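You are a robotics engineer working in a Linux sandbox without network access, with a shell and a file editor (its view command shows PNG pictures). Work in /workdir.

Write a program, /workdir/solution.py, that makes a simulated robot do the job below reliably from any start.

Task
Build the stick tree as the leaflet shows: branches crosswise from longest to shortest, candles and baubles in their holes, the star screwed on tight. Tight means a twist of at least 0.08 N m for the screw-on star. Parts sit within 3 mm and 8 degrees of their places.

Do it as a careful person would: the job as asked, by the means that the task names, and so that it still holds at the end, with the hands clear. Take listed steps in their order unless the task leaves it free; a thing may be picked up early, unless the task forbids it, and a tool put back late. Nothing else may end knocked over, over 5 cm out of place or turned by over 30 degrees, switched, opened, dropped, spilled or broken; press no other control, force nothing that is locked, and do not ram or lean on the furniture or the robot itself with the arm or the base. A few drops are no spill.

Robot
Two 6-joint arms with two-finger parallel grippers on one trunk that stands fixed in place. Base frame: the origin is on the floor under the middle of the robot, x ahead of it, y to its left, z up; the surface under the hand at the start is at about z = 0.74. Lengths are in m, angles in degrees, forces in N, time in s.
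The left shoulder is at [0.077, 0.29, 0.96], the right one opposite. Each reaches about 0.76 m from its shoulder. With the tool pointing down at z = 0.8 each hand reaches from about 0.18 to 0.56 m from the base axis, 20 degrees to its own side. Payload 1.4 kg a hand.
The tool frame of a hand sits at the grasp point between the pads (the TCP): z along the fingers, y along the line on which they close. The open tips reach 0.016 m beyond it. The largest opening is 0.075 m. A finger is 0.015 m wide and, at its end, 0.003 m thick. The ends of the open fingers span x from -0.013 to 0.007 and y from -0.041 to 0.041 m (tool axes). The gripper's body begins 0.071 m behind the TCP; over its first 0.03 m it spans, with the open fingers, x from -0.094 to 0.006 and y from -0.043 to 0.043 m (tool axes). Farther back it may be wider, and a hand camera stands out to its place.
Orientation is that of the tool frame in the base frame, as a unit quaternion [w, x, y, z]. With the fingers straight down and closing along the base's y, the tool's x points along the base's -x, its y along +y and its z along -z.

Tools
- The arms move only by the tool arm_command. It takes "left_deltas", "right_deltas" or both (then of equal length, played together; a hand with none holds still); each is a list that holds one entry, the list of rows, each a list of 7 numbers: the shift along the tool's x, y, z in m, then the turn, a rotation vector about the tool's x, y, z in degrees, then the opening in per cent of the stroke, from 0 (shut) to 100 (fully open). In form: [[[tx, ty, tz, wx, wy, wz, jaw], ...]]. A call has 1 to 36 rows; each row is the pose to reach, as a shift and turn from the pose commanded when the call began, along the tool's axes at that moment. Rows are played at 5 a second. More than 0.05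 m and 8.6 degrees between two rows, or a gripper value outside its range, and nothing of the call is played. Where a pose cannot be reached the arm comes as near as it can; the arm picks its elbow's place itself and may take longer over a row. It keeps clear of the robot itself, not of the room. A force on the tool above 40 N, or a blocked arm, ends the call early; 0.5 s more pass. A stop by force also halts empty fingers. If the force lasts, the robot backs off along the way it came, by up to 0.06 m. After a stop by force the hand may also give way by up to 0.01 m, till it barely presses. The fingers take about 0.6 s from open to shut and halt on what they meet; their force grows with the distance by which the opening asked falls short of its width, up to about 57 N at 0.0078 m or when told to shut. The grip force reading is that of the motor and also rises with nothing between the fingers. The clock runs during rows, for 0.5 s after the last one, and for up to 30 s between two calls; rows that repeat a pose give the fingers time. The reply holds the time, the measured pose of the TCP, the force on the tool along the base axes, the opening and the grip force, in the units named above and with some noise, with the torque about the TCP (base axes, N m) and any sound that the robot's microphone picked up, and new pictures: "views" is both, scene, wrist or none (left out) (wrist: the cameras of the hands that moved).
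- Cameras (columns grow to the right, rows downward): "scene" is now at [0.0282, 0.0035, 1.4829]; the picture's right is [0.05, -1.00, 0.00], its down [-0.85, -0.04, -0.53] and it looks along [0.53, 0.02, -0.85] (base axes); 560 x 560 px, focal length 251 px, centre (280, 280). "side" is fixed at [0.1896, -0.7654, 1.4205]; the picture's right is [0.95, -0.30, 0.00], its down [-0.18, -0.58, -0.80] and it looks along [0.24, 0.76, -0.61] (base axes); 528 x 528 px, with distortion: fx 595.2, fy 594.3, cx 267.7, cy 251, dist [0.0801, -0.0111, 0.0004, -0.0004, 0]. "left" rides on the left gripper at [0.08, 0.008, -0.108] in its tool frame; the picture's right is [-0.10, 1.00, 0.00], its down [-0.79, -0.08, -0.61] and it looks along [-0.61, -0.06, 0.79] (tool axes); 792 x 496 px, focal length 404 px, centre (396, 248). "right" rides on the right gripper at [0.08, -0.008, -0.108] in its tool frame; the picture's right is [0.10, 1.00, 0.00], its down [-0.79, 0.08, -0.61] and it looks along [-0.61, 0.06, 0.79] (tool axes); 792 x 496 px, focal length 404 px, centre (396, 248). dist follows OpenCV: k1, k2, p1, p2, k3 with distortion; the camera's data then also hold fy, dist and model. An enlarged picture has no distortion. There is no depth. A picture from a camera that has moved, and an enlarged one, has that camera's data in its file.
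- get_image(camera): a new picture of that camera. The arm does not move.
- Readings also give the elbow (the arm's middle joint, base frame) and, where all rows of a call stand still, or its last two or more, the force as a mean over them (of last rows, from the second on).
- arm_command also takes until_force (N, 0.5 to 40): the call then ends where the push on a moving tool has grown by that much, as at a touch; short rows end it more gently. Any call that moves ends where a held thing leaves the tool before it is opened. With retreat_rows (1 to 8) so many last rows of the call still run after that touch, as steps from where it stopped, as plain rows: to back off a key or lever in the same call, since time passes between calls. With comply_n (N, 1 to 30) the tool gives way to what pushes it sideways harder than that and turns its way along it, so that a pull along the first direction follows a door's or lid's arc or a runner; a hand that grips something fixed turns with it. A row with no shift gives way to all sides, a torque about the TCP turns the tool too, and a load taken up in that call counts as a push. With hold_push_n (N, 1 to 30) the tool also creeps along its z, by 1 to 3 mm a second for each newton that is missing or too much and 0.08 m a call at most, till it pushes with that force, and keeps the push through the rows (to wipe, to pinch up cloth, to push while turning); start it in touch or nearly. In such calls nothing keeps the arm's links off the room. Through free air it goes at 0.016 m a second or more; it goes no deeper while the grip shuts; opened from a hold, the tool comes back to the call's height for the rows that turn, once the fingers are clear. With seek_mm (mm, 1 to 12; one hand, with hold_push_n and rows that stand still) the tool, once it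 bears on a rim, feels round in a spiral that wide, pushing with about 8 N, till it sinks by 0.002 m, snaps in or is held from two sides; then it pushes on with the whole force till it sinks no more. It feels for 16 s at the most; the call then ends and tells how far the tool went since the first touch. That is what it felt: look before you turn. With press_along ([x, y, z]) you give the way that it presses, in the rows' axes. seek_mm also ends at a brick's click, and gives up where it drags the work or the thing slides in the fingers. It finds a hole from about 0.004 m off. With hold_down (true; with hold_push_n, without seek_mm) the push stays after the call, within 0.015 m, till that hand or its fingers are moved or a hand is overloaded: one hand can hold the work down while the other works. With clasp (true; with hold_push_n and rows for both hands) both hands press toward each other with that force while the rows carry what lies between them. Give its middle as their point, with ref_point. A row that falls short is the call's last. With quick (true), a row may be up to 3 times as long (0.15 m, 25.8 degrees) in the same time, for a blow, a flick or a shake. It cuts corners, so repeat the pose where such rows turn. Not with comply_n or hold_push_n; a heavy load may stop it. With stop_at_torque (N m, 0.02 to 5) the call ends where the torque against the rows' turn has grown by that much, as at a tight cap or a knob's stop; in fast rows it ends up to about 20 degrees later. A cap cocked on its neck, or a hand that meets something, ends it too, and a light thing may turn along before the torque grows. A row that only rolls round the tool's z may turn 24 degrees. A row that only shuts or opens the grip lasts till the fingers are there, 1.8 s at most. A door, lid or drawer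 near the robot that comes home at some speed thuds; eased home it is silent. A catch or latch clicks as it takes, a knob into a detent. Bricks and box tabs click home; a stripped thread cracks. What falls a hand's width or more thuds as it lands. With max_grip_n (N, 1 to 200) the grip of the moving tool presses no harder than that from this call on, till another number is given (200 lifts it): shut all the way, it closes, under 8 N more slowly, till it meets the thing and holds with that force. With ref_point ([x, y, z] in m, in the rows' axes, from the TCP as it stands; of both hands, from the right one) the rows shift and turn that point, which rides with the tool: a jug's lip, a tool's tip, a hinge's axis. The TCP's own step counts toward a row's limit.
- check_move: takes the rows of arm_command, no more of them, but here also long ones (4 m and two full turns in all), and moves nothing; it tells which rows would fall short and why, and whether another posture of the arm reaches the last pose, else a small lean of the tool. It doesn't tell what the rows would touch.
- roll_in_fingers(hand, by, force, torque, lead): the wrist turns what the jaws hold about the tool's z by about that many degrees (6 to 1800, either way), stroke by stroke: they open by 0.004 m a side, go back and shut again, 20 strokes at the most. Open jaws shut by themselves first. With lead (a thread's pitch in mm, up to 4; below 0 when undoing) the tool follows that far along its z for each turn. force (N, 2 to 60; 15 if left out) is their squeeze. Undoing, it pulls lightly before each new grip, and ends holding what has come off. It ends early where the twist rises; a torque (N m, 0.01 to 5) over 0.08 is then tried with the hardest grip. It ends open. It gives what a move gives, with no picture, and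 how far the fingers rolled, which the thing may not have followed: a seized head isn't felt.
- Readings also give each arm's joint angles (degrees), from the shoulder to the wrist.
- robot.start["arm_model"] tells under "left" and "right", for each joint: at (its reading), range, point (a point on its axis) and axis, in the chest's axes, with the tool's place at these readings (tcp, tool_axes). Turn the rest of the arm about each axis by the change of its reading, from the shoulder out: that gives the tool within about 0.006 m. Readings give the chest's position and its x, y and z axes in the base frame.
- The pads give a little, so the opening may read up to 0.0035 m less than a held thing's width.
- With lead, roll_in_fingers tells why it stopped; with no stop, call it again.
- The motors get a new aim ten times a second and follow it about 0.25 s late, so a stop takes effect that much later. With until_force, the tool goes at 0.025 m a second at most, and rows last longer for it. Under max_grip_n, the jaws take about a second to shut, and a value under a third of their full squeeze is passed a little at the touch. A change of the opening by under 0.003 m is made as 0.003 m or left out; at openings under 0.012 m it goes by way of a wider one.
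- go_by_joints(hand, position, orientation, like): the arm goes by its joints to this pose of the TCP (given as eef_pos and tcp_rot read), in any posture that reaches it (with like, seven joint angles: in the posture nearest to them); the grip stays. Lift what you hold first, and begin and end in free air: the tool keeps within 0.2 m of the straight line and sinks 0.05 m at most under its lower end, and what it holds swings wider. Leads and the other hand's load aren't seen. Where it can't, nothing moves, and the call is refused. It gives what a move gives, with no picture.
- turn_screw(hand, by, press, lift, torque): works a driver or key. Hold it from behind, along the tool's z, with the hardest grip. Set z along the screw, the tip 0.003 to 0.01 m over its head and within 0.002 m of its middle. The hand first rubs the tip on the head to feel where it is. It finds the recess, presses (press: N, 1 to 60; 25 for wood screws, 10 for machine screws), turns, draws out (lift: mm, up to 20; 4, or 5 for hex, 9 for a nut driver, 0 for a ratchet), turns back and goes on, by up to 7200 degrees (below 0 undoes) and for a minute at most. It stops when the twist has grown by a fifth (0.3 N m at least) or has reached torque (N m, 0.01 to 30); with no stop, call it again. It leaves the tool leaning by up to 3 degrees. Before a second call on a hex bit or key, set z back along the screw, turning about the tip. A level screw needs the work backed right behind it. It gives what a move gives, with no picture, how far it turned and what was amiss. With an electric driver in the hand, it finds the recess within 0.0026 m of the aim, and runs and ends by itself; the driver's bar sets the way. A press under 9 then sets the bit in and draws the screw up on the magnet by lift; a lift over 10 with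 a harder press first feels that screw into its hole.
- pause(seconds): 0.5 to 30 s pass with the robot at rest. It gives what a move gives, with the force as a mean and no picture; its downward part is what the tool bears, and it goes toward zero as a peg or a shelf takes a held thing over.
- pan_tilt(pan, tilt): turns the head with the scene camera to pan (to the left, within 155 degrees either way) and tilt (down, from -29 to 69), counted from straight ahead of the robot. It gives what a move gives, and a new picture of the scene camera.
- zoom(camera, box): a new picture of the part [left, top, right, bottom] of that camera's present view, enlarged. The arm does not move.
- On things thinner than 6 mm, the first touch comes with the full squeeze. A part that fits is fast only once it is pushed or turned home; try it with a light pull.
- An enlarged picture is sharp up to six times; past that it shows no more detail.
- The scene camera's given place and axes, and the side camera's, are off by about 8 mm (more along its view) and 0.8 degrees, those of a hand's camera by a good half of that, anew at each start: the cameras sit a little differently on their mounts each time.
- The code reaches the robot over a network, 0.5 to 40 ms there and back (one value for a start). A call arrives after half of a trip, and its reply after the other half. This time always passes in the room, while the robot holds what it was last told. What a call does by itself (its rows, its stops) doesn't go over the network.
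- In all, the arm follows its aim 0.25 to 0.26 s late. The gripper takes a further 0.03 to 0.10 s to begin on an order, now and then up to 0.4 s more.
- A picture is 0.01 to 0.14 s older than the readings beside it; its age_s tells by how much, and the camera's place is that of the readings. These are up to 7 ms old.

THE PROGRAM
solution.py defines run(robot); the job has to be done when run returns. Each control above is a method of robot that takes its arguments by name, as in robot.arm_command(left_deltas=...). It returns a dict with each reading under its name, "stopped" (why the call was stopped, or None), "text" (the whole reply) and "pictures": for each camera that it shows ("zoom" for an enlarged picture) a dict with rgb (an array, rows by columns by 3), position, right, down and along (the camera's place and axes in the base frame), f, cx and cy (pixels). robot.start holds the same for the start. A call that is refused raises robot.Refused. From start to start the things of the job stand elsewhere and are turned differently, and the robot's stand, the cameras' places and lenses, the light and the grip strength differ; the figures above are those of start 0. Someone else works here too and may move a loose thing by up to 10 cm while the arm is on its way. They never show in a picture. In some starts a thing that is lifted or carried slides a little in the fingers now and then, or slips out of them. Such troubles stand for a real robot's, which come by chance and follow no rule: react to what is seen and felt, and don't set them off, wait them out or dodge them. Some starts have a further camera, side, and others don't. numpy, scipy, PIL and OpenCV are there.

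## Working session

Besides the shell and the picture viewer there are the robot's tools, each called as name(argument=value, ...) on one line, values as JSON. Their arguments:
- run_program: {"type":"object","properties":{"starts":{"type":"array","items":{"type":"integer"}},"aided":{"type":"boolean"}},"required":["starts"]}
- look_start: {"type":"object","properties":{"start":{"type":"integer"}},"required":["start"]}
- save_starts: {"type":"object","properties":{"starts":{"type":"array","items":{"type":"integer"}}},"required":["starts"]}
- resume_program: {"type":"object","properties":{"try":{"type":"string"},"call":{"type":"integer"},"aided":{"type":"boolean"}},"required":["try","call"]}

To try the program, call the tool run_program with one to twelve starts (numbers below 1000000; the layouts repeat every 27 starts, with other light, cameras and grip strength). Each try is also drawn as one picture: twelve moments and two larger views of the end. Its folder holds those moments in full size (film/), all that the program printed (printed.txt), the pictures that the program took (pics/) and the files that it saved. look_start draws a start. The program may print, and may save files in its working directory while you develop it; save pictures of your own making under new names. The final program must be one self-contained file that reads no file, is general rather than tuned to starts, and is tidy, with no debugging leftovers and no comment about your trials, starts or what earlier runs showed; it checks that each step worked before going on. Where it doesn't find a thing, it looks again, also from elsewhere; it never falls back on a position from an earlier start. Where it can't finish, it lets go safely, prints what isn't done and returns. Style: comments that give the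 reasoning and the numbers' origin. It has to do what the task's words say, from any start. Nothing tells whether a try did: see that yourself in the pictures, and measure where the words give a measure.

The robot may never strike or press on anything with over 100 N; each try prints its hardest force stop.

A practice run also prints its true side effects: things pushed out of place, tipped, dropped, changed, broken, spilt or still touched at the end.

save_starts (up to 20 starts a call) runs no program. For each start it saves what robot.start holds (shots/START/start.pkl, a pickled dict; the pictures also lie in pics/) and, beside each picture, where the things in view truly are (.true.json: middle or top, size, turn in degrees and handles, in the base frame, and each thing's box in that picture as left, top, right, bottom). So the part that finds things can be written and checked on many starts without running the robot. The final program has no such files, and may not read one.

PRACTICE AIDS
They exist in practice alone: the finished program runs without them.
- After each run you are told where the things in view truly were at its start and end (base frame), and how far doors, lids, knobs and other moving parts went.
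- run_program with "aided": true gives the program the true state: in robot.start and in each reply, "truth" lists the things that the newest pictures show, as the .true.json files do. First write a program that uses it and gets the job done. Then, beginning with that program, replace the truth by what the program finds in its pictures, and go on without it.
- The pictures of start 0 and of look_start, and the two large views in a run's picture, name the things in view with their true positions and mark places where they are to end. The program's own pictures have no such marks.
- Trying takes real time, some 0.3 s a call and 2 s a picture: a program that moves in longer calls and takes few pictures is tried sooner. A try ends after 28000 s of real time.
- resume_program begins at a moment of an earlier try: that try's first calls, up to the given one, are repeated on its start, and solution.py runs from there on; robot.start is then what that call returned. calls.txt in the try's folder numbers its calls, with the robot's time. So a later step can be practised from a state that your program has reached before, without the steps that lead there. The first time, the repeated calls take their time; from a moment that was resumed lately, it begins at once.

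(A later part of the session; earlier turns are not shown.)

```bash
cd /workdir && cat src/body.py && grep -n "^def \|^class \|^[A-Z_, ]* = " src/kin.py src/shapes.py && sed -n '/^class Thing/,$p' src/shapes.py && cat tr.py && cat dv.py
```

```text
# ---------------------------------------------------------------- room for the arms
# An arm is a string of beads (x, y, z, radius), measured from pictures that one hand took of the other.

FULL_OPENING = 0.075


def finger_beads():
    """One finger with its pad at y = 0. Rows: tool z, least and most x, thickness."""
    rows = ((0.0142, -0.009, 0.005, 0.0036), (0.009, -0.014, 0.0055, 0.004), (0.003, -0.019, 0.006, 0.0046),
            (-0.003, -0.024, 0.006, 0.0056), (-0.010, -0.030, 0.0065, 0.0075), (-0.019, -0.037, 0.007, 0.011),
            (-0.030, -0.050, 0.008, 0.015), (-0.046, -0.096, 0.009, 0.021))
    return np.array([(x, t / 2, z, t / 2) for z, low, high, t in rows
                     for x in np.linspace(low + t / 2, high - t / 2, int((high - low) / max(t, 0.0055)) + 1)])


def palm_beads(hand):
    beads = [(x, y, -0.070, 0.015) for x in np.linspace(-0.083, -0.011, 4) for y in np.linspace(-0.033, 0.033, 4)]
    beads += [(-0.044, 0, z, 0.033) for z in (-0.1, -0.125, -0.15, -0.175)] + [(-0.078, 0, -0.1, 0.02)]
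    beads += [(x, 0.004 * SIDE[hand], -0.118, 0.013) for x in np.linspace(0, 0.06, 5)]
    return np.array(beads + [(0.083, 0.008 * SIDE[hand], -0.115, 0.019)])


FINGER = finger_beads()
PALM = {hand: palm_beads(hand) for hand in HANDS}


def moved_beads(T, beads):
    return np.column_stack([beads[:, :3] @ T[:3, :3].T + T[:3, 3], beads[:, 3]])


def hand_beads(hand, opening):
    """Both fingers and the gripper's body, in the tool's frame."""
    finger = FINGER + (0, opening / 2, 0, 0)
    return np.vstack([finger, finger * (1, -1, 1, 1), PALM[hand]])


def link_weights():
    """The links' beads as mixtures of shoulder, elbow, forearm's root, wrist, hand's root and the motor that
    stands out from there, with their radii."""
    spans = ((0, 1, 6, 0.042), (1, 2, 2, 0.05), (2, 3, 7, 0.04), (3, 4, 2, 0.045), (4, 5, 3, 0.036))
    rows = [(np.eye(6)[a] * (1 - s) + np.eye(6)[b] * s, r) for a, b, n, r in spans for s in np.linspace(0, 1, n)]
    return np.array([w for w, _ in rows[1:]]), np.array([r for _, r in rows[1:]])


LINK_MIX, LINK_RADII = link_weights()


def arm_beads(hand, q, carried):
    """The whole arm at joint angles q; `carried` are the beads that ride in the tool's frame."""
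    T, points, axes = chain(hand, q)
    root = points[2] + rot(axes[1] * (q[1] - q[2]))[:, 2] * FOREARM[1]
    knots = np.array([points[1], points[2], root, points[3], points[4], points[4] + 0.068 * axes[4]])
    return np.vstack([np.column_stack([LINK_MIX @ knots, LINK_RADII]), moved_beads(T, carried)])


class Solids:
    """Things to keep off, and the beads of another arm, for quick measures of the gap to them."""

    def __init__(self, things, beads=None):
        rows = [(inv(t.T @ T), half, radius) for t in things for T, half, radius in t.shape.solids]
        self.turn = np.hstack([T[:3, :3].T for T, _, _ in rows])
        self.shift = np.hstack([T[:3, 3] for T, _, _ in rows])
        self.half, self.radius = np.hstack([half for _, half, _ in rows]), np.array([r for _, _, r in rows])
        self.beads = beads

    def gaps(self, beads):
        """For each bead, the distance to the nearest solid; below 0 inside one."""
        out = abs(beads[:, :3] @ self.turn + self.shift) - self.half
        x, y, z = out[:, 0::3], out[:, 1::3], out[:, 2::3]
        far = np.sqrt(np.maximum(x, 0) ** 2 + np.maximum(y, 0) ** 2 + np.maximum(z, 0) ** 2)
        far = (far + np.minimum(np.maximum(np.maximum(x, y), z), 0) - self.radius).min(1)
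        if self.beads is not None:
            far = np.minimum(far, (cdist(beads[:, :3], self.beads[:, :3]) - self.beads[:, 3]).min(1))
        return far - beads[:, 3]

    def gap(self, beads):
        return float(self.gaps(beads).min())


class Cover:
    """Beads as something that hides what lies behind them from a camera."""

    def __init__(self, beads, margin=0.0015, carrier=None):
        self.beads, self.margin, self.carrier = beads, margin, carrier
        self.T, self.shape, self.bounds = np.eye(4), self, (np.zeros(3), np.inf)

    def hides(self, eye, points, margin):
        centres = self.beads[:, :3] - eye
        apart = np.linalg.norm(centres, axis=1)
        keep = apart > self.beads[:, 3] + 0.03  # a hand's camera is not hidden by its own mount
        sight = points - eye
        length = np.linalg.norm(sight, axis=1, keepdims=True)
        along = sight / length @ centres[keep].T
        reach = np.clip(along, 0, length)
        return (apart[keep] ** 2 - 2 * along * reach + reach ** 2 < (self.beads[keep, 3] + margin) ** 2).any(1)


def find_way(start, goal, beads_at, joint_room, solids, margin, rng):
    """Joint angles from start to goal whose straight links keep `margin` from the solids, or None.
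    Two trees grow toward each other, from near the direct line outward; then corners are cut."""
    ends = [(q, beads_at(q), solids.gap(beads_at(q))) for q in (start, goal)]
    least_room = min(2, joint_room(start) - 0.1, joint_room(goal) - 0.1)

    def room(q):
        """The gap beyond what is asked. An end that lies closer than the margin has to be left at a slope."""
        beads = beads_at(q)
        need = min([margin] + [g - 0.003 + 0.2 * abs(beads - b).max() for _, b, g in ends])
        if joint_room(q) < least_room:
            return -1.0
        return solids.gap(beads) - need

    def reach(a, b):
        """The share of the way from a to b that is free."""
        length, s = max(abs(b - a) @ (0.6, 0.6, 0.5, 0.3, 0.25, 0.15), 1e-6), 0.0
        step = 0.004
        while s < 1:
            ahead = min(1.0, s + step / length)
            spare = room(a + ahead * (b - a))
            if spare < 0:
                return s
            s, step = ahead, max(0.006, spare)
        return 1.0

    if reach(start, goal) == 1:
        return [start, goal]
    trees = [[[start]], [[goal]]]
    for attempt in range(600):
        aim = start + rng.random() * (goal - start) + rng.normal(size=6) * min(0.15 + attempt / 150, 0.9)
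        aim[1] -= 0.1
        ways = []
        for tree in trees if attempt % 2 else trees[::-1]:
            near = min(tree, key=lambda way: abs(way[-1] - aim).sum())
            share = reach(near[-1], aim)
            if share < 0.15:
                break
            aim = near[-1] + (share if share == 1 else 0.8 * share) * (aim - near[-1])
            tree.append(near + [aim])
            ways.append(tree[-1])
        if len(ways) == 2 and np.allclose(ways[0][-1], ways[1][-1]):
            first, second = ways if attempt % 2 else ways[::-1]
            way = first + second[-2::-1]
            for _ in range(25):
                i, j = np.sort(rng.integers(0, len(way) - 1, 2))
                a, b = (way[k] + rng.choice([0, rng.random(), 1]) * (way[k + 1] - way[k]) for k in (i, j))
                if i < j and reach(a, b) == 1:
                    way = way[:i + 1] + [a, b] + way[j + 1:]
                    way = [q for k, q in enumerate(way) if k == 0 or abs(q - way[k - 1]).max() > 1e-9]
            return way
    return None
src/kin.py:3:UP = np.array([0.0, 0.0, 1.0])
src/kin.py:4:HANDS = ("left", "right")
src/kin.py:5:SIDE = {"left": 1.0, "right": -1.0}
src/kin.py:6:OTHER = {"left": "right", "right": "left"}
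src/kin.py:9:def unit(v):
src/kin.py:14:def cross(a, b):
src/kin.py:20:def rot(vec):
src/kin.py:25:def rotvec(R):
src/kin.py:29:def rot_z(deg):
src/kin.py:33:def pose(R=None, p=(0, 0, 0)):
src/kin.py:34:    T = np.eye(4)
src/kin.py:41:def inv(T):
src/kin.py:45:def apply(T, pts):
src/kin.py:49:def shifted(T, d):
src/kin.py:53:def turned(T, vec, about):
src/kin.py:55:    R = rot(vec)
src/kin.py:59:def gap(A, B):
src/kin.py:65:def difference(A, B):
src/kin.py:70:def blend(A, B, s):
src/kin.py:74:def wrap(deg, period=360.0):
src/kin.py:78:def heading(v):
src/kin.py:82:def tool_axes(azimuth, pitch):
src/kin.py:92:SHOULDER_X, SHOULDER_Y, SHOULDER_Z, SHOULDER_OUT = 0.06, 0.30, 0.96, 0.02
src/kin.py:93:UPPER_ARM, FOREARM, WRIST = 0.264, (0.245, 0.060), 0.074
src/kin.py:94:TCP_ASIDE, TCP_AHEAD = 0.044, 0.1663
src/kin.py:95:JOINT_LOW = np.radians([-148, -88, -85, -178, -88, -118])
src/kin.py:96:JOINT_HIGH = np.radians([148, 118, 88, -2, 88, 118])
src/kin.py:97:FOREARM_LENGTH = float(np.hypot(*FOREARM))
src/kin.py:98:FOREARM_RISE = float(np.arctan2(FOREARM[1], FOREARM[0]))
src/kin.py:101:def chain(hand, q):
src/kin.py:110:        R = R @ rot(np.multiply(axis, q[i]))
src/kin.py:111:    T = pose(R @ np.diag([-1.0, 1.0, -1.0]), p + R @ (-TCP_ASIDE, 0, -TCP_AHEAD))
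src/kin.py:115:def forward(hand, q):
src/kin.py:119:def inverse(hand, T):
src/kin.py:142:def room_in_joints(q):
src/kin.py:151:def jacobian(hand, q):
src/shapes.py:4:class Shape:
src/shapes.py:26:        T = (np.eye(4) if frame is None else frame) @ pose(None, (*at, (z0 + z1) / 2))
src/shapes.py:52:        F = np.eye(4) if frame is None else frame
src/shapes.py:147:KINDS = ("sharp", "smooth", "rim", "seam", "crease")
src/shapes.py:148:SHARP, SMOOTH, RIM, SEAM, CREASE = range(5)
src/shapes.py:149:PAINTS = ("green", "red", "brown", "wood", "white", "yellow", "brass", "flame", "black", "any")
src/shapes.py:152:def oblong(x, y=None, at=(0, 0)):
src/shapes.py:157:def circle(diameter, at=(0, 0), n=32):
src/shapes.py:162:class Thing:
class Thing:
    """A shape at a pose. `doubt` is how far a fit may expect it to be off: metres along and degrees
    about the base axes, or their covariance; None holds it fast. It moves along with its `carrier`."""

    def __init__(self, shape, T, doubt=None, name="", carrier=None):
        self.shape, self.T, self.doubt, self.name, self.carrier = shape, T, doubt, name, carrier

    @property
    def p(self):
        return self.T[:3, 3]

    def copy(self, doubt=None):
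        return Thing(self.shape, self.T.copy(), doubt, self.name)
"""tr.py RUN [name] : changes of the truth over a run"""
from dv import *
L=load_log(sys.argv[1]); pat=sys.argv[2] if len(sys.argv)>2 else ''; lo=int(sys.argv[3]) if len(sys.argv)>3 else 0; hi=int(sys.argv[4]) if len(sys.argv)>4 else 99999; seen={}
for e in L:
    k={}
    for x in e[3].get('truth') or []:
        key=(x['name'].split()[-1],round(max(x['size']),3)); 
        if key[0] in('candle','bauble'): key=key+(tuple(np.round(x['centre'],2)),)
        v=(x['centre'],x['yaw'],x['tilt'])
        if pat in str(key) and (key not in seen or np.abs(np.subtract(seen[key][0],v[0])).max()>0.0015 or abs(seen[key][1]-v[1])>1.5 or abs(seen[key][2]-v[2])>1):
            if lo<=e[0]<=hi: print(e[0],e[1],key[:2],*v)
            seen[key]=v
"""dev helpers"""
import pickle, glob, json, os, sys
def load_src(*names, g=None):
    for n in names: exec(compile(open('/workdir/src/%s.py' % n).read(), n + '.py', 'exec'), g)
import numpy as np, cv2
np.set_printoptions(precision=4, suppress=True, linewidth=170)
class Pic(dict):
    def __missing__(s, k):
        if k == 'rgb':
            return cv2.imdecode(np.frombuffer(s['jpg'], np.uint8), 1)
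        raise KeyError(k)
def load_log(run):
    d = run if os.path.isdir(run) else sorted(glob.glob('/workdir/runs/%s*' % run))[0]
    out = []
    with open(d + '/log.pkl', 'rb') as f:
        while True:
            try: e = pickle.load(f)
            except Exception: break
            if e[3].get('pictures'): e[3]['pictures'] = {c: Pic(p) for c, p in e[3]['pictures'].items()}
            out.append(e)
    return out
def calls(run): return {e[0]: e for e in load_log(run) if e[1] != 'note'}
def draw(view, traces=(), scale=1, label=None):
    im = cv2.resize(view.rgb, None, fx=scale, fy=scale, interpolation=cv2.INTER_CUBIC).copy()
    for t in traces:
        if t.view is not view or not t.n: continue
        miss = t.misfit()[0]; uv = view.project(t.local @ t.thing.T[:3, :3].T + t.thing.T[:3, 3])[0]
        for p, m, w in zip(uv, miss, t.trust):
            c = (0, 255, 255) if (w > 0.2 and abs(m) < 1.5) else (255, 0, 255)
            cv2.circle(im, tuple(int(v) for v in np.rint(((p + 0.5) * scale - 0.5) * 16)), 18, c, -1, cv2.LINE_AA, 4)
    if label: cv2.putText(im, str(label), (4, 16), 0, 0.55, (255, 255, 0), 2)
    return im
def sheet(ims, out='/workdir/tmp/a.png', cols=2, scale=1.0):
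    ims = [cv2.resize(i, None, fx=scale, fy=scale, interpolation=cv2.INTER_AREA) if scale != 1 else i for i in ims]
    h = max(i.shape[0] for i in ims); w = max(i.shape[1] for i in ims); rows = -(-len(ims) // cols)
    M = np.zeros((h * rows, w * cols, 3), np.uint8)
    for k, i in enumerate(ims): M[k // cols * h:k // cols * h + i.shape[0], k % cols * w:k % cols * w + i.shape[1]] = i
    cv2.imwrite(out, M[..., ::-1])
```

View /workdir/start0/pics/000_side.png

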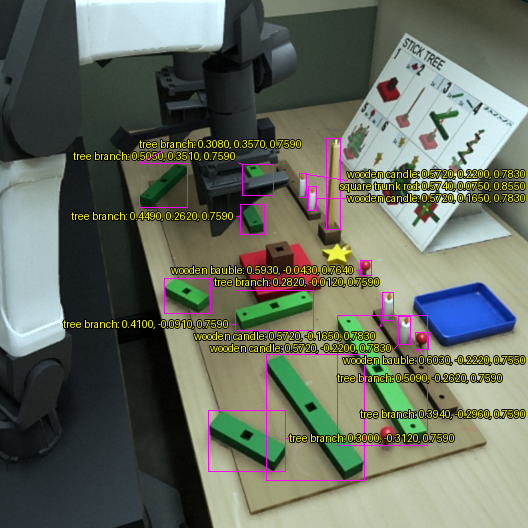

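```bash
cd /workdir && sed -n 55,154p src/kin.py && ls runs && cat runs/013*start0*/dev.txt | cut -c1-170 | sed -n 1,90p
```

```text
    R = rot(vec)
    return pose(R @ T[:3, :3], about + R @ (T[:3, 3] - about))


def gap(A, B):
    """Distance (m) and angle (degrees) between two poses."""
    return (float(np.linalg.norm(A[:3, 3] - B[:3, 3])),
            float(np.degrees(np.linalg.norm(rotvec(A[:3, :3].T @ B[:3, :3])))))


def difference(A, B):
    """The shift and turn (base axes) that take pose B to pose A."""
    return np.concatenate([A[:3, 3] - B[:3, 3], rotvec(A[:3, :3] @ B[:3, :3].T)])


def blend(A, B, s):
    return pose(A[:3, :3] @ rot(s * rotvec(A[:3, :3].T @ B[:3, :3])), A[:3, 3] + s * (B[:3, 3] - A[:3, 3]))


def wrap(deg, period=360.0):
    return (deg + period / 2) % period - period / 2


def heading(v):
    return float(np.degrees(np.arctan2(v[1], v[0])))


def tool_axes(azimuth, pitch):
    """Fingers that close level and lean by `pitch` from straight down toward `azimuth`."""
    c, s = np.cos(np.radians(pitch)), np.sin(np.radians(pitch))
    return rot_z(azimuth) @ np.array([[-c, 0, s], [0, 1, 0], [-s, 0, -c]])


# ---------------------------------------------------------------- the arms' geometry
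# Link sizes from robot.start["arm_model"]. Joint angles are in radians and, for both arms alike,
# zero with the upper arm upright, the forearm level and the fingers straight down.

SHOULDER_X, SHOULDER_Y, SHOULDER_Z, SHOULDER_OUT = 0.06, 0.30, 0.96, 0.02
UPPER_ARM, FOREARM, WRIST = 0.264, (0.245, 0.060), 0.074
TCP_ASIDE, TCP_AHEAD = 0.044, 0.1663
JOINT_LOW = np.radians([-148, -88, -85, -178, -88, -118])
JOINT_HIGH = np.radians([148, 118, 88, -2, 88, 118])
FOREARM_LENGTH = float(np.hypot(*FOREARM))
FOREARM_RISE = float(np.arctan2(FOREARM[1], FOREARM[0]))


def chain(hand, q):
    """The tool's pose, and a point on and the direction of each joint's axis."""
    points, axes = np.empty((6, 3)), np.empty((6, 3))
    p, R = np.array([SHOULDER_X, SIDE[hand] * SHOULDER_Y, SHOULDER_Z]), np.eye(3)
    links = (((0, 0, 0), (0, 0, 1)), ((SHOULDER_OUT, 0, 0), (0, 1, 0)), ((0, 0, UPPER_ARM), (0, -1, 0)),
             ((FOREARM[0], 0, FOREARM[1]), (0, 1, 0)), ((0, 0, -WRIST), (1, 0, 0)), ((0, 0, 0), (0, 0, 1)))
    for i, (step, axis) in enumerate(links):
        p = p + R @ step
        points[i], axes[i] = p, R @ axis
        R = R @ rot(np.multiply(axis, q[i]))
    T = pose(R @ np.diag([-1.0, 1.0, -1.0]), p + R @ (-TCP_ASIDE, 0, -TCP_AHEAD))
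    return T, points, axes


def forward(hand, q):
    return chain(hand, q)[0]


def inverse(hand, T):
    """Joint angles for a tool pose (elbow up), or None beyond the arm's length."""
    x, z = T[:3, 0], T[:3, 2]
    w = T[:3, 3] - TCP_ASIDE * x - TCP_AHEAD * z - (SHOULDER_X, SIDE[hand] * SHOULDER_Y, SHOULDER_Z)
    q1 = math.atan2(w[1], w[0])
    c, s = math.cos(q1), math.sin(q1)
    z_out, z_side = c * z[0] + s * z[1], -s * z[0] + c * z[1]
    q5 = math.asin(max(-1.0, min(1.0, z_side)))
    lean = math.atan2(-z_out, -z[2])
    r = math.hypot(w[0], w[1]) - SHOULDER_OUT + WRIST * math.sin(lean)
    h = w[2] + WRIST * math.cos(lean)
    d = math.hypot(r, h)
    if not 0.06 < d < UPPER_ARM + FOREARM_LENGTH:
        return None
    at_shoulder = math.acos((UPPER_ARM ** 2 + d * d - FOREARM_LENGTH ** 2) / (2 * UPPER_ARM * d))
    at_elbow = math.acos((UPPER_ARM ** 2 + FOREARM_LENGTH ** 2 - d * d) / (2 * UPPER_ARM * FOREARM_LENGTH))
    q2 = math.atan2(r, h) - at_shoulder
    q3 = at_elbow - math.pi / 2 - FOREARM_RISE
    ahead = np.array([c * math.cos(lean), s * math.cos(lean), -math.sin(lean)])
    q6 = math.atan2(x @ cross(z, ahead), -(x @ ahead))
    return np.array([q1, q2, q3, lean - q2 + q3, q5, q6])


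def room_in_joints(q):
    """Degrees left to the nearest joint limit; below 0 out of reach. Within 12 degrees of straight the
    elbow has only 3 mm of reach in hand, so that counts as its limit."""
    if q is None:
        return -90.0
    straight = math.radians(78) - FOREARM_RISE - q[2]
    return math.degrees(min((q - JOINT_LOW).min(), (JOINT_HIGH - q).min(), straight))


def jacobian(hand, q):
    """Shift (rows 0-2) and turn (rows 3-5) of the tool in base axes for each joint."""
    T, points, axes = chain(hand, q)
    return np.vstack([cross(axes, T[:3, 3] - points).T, axes.T])
003_start0
004_start0
005_start0
006_start0
006_start1
006_start2
006_start4
007_start11
007_start19
007_start23
007_start9
008_start0
009_start0
010_start0
010_start18
011_start0
012_start0
013_start0
013_start18
013_start4
013_start9
[3] fingers left [0.96, 0.98] [ 1.7771  3.7128  0.2098 -0.4575  1.4512 -6.1544]
[6] fingers right [0.98, 0.97] [-0.793   2.3825 -2.1351 -2.3098 -2.45    0.528 ]
[10] head [1.0, 0.93, 0.89, 0.9, 0.79] [ 0.4555 -0.0093  0.749 ] -0.03655242919921875
[10] survey [('branch 5', [0.316, 0.349, 0.756]), ('branch 3', [0.4, -0.305, 0.758]), ('branch 4', [0.512, 0.342, 0.758]), ('branch 7', [0.306, -0.321, 0.759]), ('branch 
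[11] travel left 11 rows, miss [-1.1  1.1 -4.5] [ 0.06  0.5  -0.21  0.18 -0.02  0.06] None
[12] calib left True unsure 17.4 moved (0.011632414180436923, 2.363823223684255)
[13] travel left 8 rows, miss [ 1.3  2.1 -2. ] [ 0.09  0.41  0.32  0.06  0.56 -0.19] None
[14] calib left True unsure 0.9 moved (0.002102354441633293, 0.4539824985297774)
[15] travel left 14 rows, miss [-3.4 -1.2  1.2] [-0.27 -0.48 -0.33  0.12 -0.44 -0.17] None
[16] calib left True unsure 0.9 moved (0.0011619734826788248, 0.08702998134157779)
[17] travel left 6 rows, miss [-0.7 -1.7 -0.2] [-0.3   0.02 -0.05 -0.09  0.23  0.29] None
[18] calib left True unsure 0.6 moved (9.106363886909712e-05, 0.06183361249972631)
[19] travel left 7 rows, miss [0.2 0.  0.5] [-0.04  0.04  0.18  0.14  0.1  -0.18] None
[20] calib left True unsure 0.6 moved (0.00043944891580046226, 0.075420557016265)
[21] travel left 7 rows, miss [ 0.6 -0.9  3.2] [-0.05 -0.08  0.6   0.26 -0.07  0.06] None
[22] calib left True unsure 0.6 moved (6.488650251260083e-05, 0.05700119216219585)
[23] travel left 9 rows, miss [ 1.3 -0.2  0. ] [ 0.11  0.12  0.22 -0.11 -0.04 -0.27] None
[24] calib left True unsure 0.6 moved (0.00015330406178005676, 0.04820668410767556)
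[25] travel left 10 rows, miss [-2.1 -0.5 -0.3] [-0.14 -0.18 -0.08  0.4  -0.12  0.13] None
[26] calib left True unsure 0.6 moved (0.0005145283235245378, 0.060693999797839314)
[27] travel left 11 rows, miss [ 1.5 -0.5  1.3] [-0.33 -0.06  0.28  0.01  0.08  0.12] None
[28] travel right 10 rows, miss [-0.6 -3.1  2.1] [-0.26 -0.66 -0.28  0.17 -0.27  0.14] None
[29] calib right True unsure 17.3 moved (0.009781797830525692, 3.0178918487246187)
[30] travel right 8 rows, miss [-0.6  1.3  1. ] [ 0.33 -0.38 -0.22 -0.15 -0.44 -0.41] None
[31] calib right True unsure 0.9 moved (0.00264048501628234, 0.8537807730474422)
[32] travel right 14 rows, miss [-1.1 -0.5 -2.2] [-0.25  0.01 -0.31 -0.14  0.92  0.11] None
[33] calib right True unsure 0.8 moved (0.0005198774537725955, 0.09703350847157349)
[34] travel right 6 rows, miss [-1.9 -0.9 -0.7] [ 0.04 -0.17 -0.39  0.04  0.06  0.26] None
[35] calib right True unsure 0.6 moved (0.0004280086716391738, 0.11477504034173369)
[36] travel right 8 rows, miss [ 0.2  0.4 -0. ] [ 0.03 -0.11 -0.23 -0.28  0.06  0.37] None
[37] calib right True unsure 0.6 moved (0.00010747834357918283, 0.019328367438310567)
[38] travel right 6 rows, miss [-2.4  0.8 -2.9] [ 0.14  0.12 -0.45 -0.08  0.15 -0.14] None
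[39] calib right True unsure 0.6 moved (0.00024495748541616047, 0.02395945531942007)
[40] travel right 8 rows, miss [-1.8  1.2 -0.2] [0.21 0.37 0.63 0.6  0.09 0.14] None
[41] calib right True unsure 0.5 moved (0.000312774959205488, 0.09991779799319171)
[42] travel right 10 rows, miss [1.6 1.6 2.2] [ 0.08 -0.02  0.42  0.16  0.11 -0.06] None
[43] calib right True unsure 0.6 moved (0.0002013152471195077, 0.025712635850121505)
[44] travel right 11 rows, miss [-0.6  2.3  2.6] [ 0.52 -0.57  0.06  0.34 -0.11 -0.23] None
[44] saved awake 44
[44] fetch rod left cost 4.0 play 0.008 0.008
[45] travel left 25 rows, miss [1.7 0.1 0.3] [ 0.16  0.25  0.13 -0.5  -0.18 -0.09] None
[46] pick rod score 0.97 seen 70 moved 0.0032 1.2
[48] pick rod score 0.73 seen 108 moved 0.0026 1.1
[49]    settle [ 2.3 -1.2 -3.6] back [-2.2 -0.3  2.8]
[50]    settle [-0.9  1.1 -2.6] back 
[51]    settle [ 0.7 -0.7 -0.1] back 
[51] at grip [ 0.7 -0.7 -0.1] opening 0.0283 asked 0.028
[53] gripped 0.0109 0.012
[55] lifted 0.94 34 grip off [ 2.9  0.  -1.8 10.2 14.8  3.5]
[56] travel left 14 rows, miss [ 2.  -0.3 -1.2] [ 0.27  0.4  -0.02 -0.83 -0.38 -0.16] rod
[57] travel right 13 rows, miss [ 2.3 -1.9 -0.5] [-0.22  0.12  0.34  0.22 -0.39 -0.13] None
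[59] line up rod score 0.99 [-2.27  0.93 -7.19] [ 0.3 -0.4 -0.1]
[60]    settle [-0.1 -2.8  1. ] back [0.6 0.1 2.2]
[61]    settle [ 0.6 -2.2  1. ] back 
[62]    settle [ 0.9  0.7 -0.2] back 
[63]    settle [0.8 0.1 1.9] back 
[65] line up rod score 0.99 [0.83 0.31 1.35] [-0.1 -0.   0. ]
[66] lowered to 0.016 [-0.1  0.4 -0.8 -0.3 -3.6  3.1]
[67] lowered to -0.002 [ 0.2  0.2  2.1 -3.2 -5.7  2.6]
[71] left rod 0.99 [-0.  -0.3 -0.1  0.5  1.1 -0.7] rod [-0.  -0.3 -0.1  0.5  1.1 -0.7]
[71] saved rod 71
[71] fetch branch 1 left cost 4.5 play 0.004 0.008
[72] travel right 14 rows, miss [-0.7  0.5  0.4] [-0.12 -0.06  0.02  0.22  0.23  0.09] None
[73] travel left 27 rows, miss [-0.8  0.4 -1.6] [ 0.02 -0.15 -0.61 -0.74  0.13  0.33] None
[74] pick branch 1 score 0.98 seen 97 moved 0.0007 0.3
[76] pick branch 1 score 0.98 seen 113 moved 0.0006 0.3
[77]    settle [ 0.4 -2.6 -4.1] back [0.3 1.2 0.6]
[78]    settle [ 2.3 -0.5 -0.7] back 
[79]    settle [-0.3 -0.9 -2.5] back 
[80]    settle [ 0.2 -0.8 -2.2] back 
[81]    settle [ 0.7 -0.7 -1.2] back 
[82]    settle [-0.5 -0.9 -1.2] back 
[83]    settle [ 0.7 -0.5  0.5] back 
[83] at grip [ 0.7 -0.5  0.5] opening 0.036 asked 0.036000000000000004
[85] gripped 0.0273 0.028
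[87] lifted 0.87 100 grip off [-2.2 -0.1  0.1 -0.8 -1.9 -1.1]
[88] travel left 17 rows, miss [ 0.1 -1.2 -1.1] [-0.14  0.04 -0.21 -0.3  -0.02 -0.2 ] branch 1
[90] line up branch 1 score 0.91 [ 1.06  0.88 -4.27] [-0.4  0.3  0.1]
[90]    settle [ 1.1  0.9 -4.3] back [0.6 0.3 0.6]
[91]    settle [0.3 1.7 1.9] back 
[92]    settle [ 1.3  1.7 -0.9] back 
[93]    settle [ 1.4  1.7 -0.2] back 
[95] line up branch 1 score 0.89 [ 0.43  0.38 -0.19] [ 0.1  0.3 -0.3]
[96] lowered to 0.148 [-0.   0.  -0.5  1.7  2.8  3.3]
[97] lowered to 0.098 [ 1.2  0.1 -0.5  0.4  0.1  3.2]
[98] lowered to 0.048 [-0.4  0.1  1.8  0.5  0.8  1.3]
[99] lowered to -0.002 [ 0.6  0.2  1.7 -1.2 -2.5  1.8]
[103] left branch 1 0.99 [ 0.2 -0.3 -0.2 -2.2 14.9 24.2] rod [ -0.2  -0.2   0.3   3.3 -15.3 -39.6]
[103] saved branch1 103
[103] fetch branch 2 right cost 4.7 play 0.004 0.008
```

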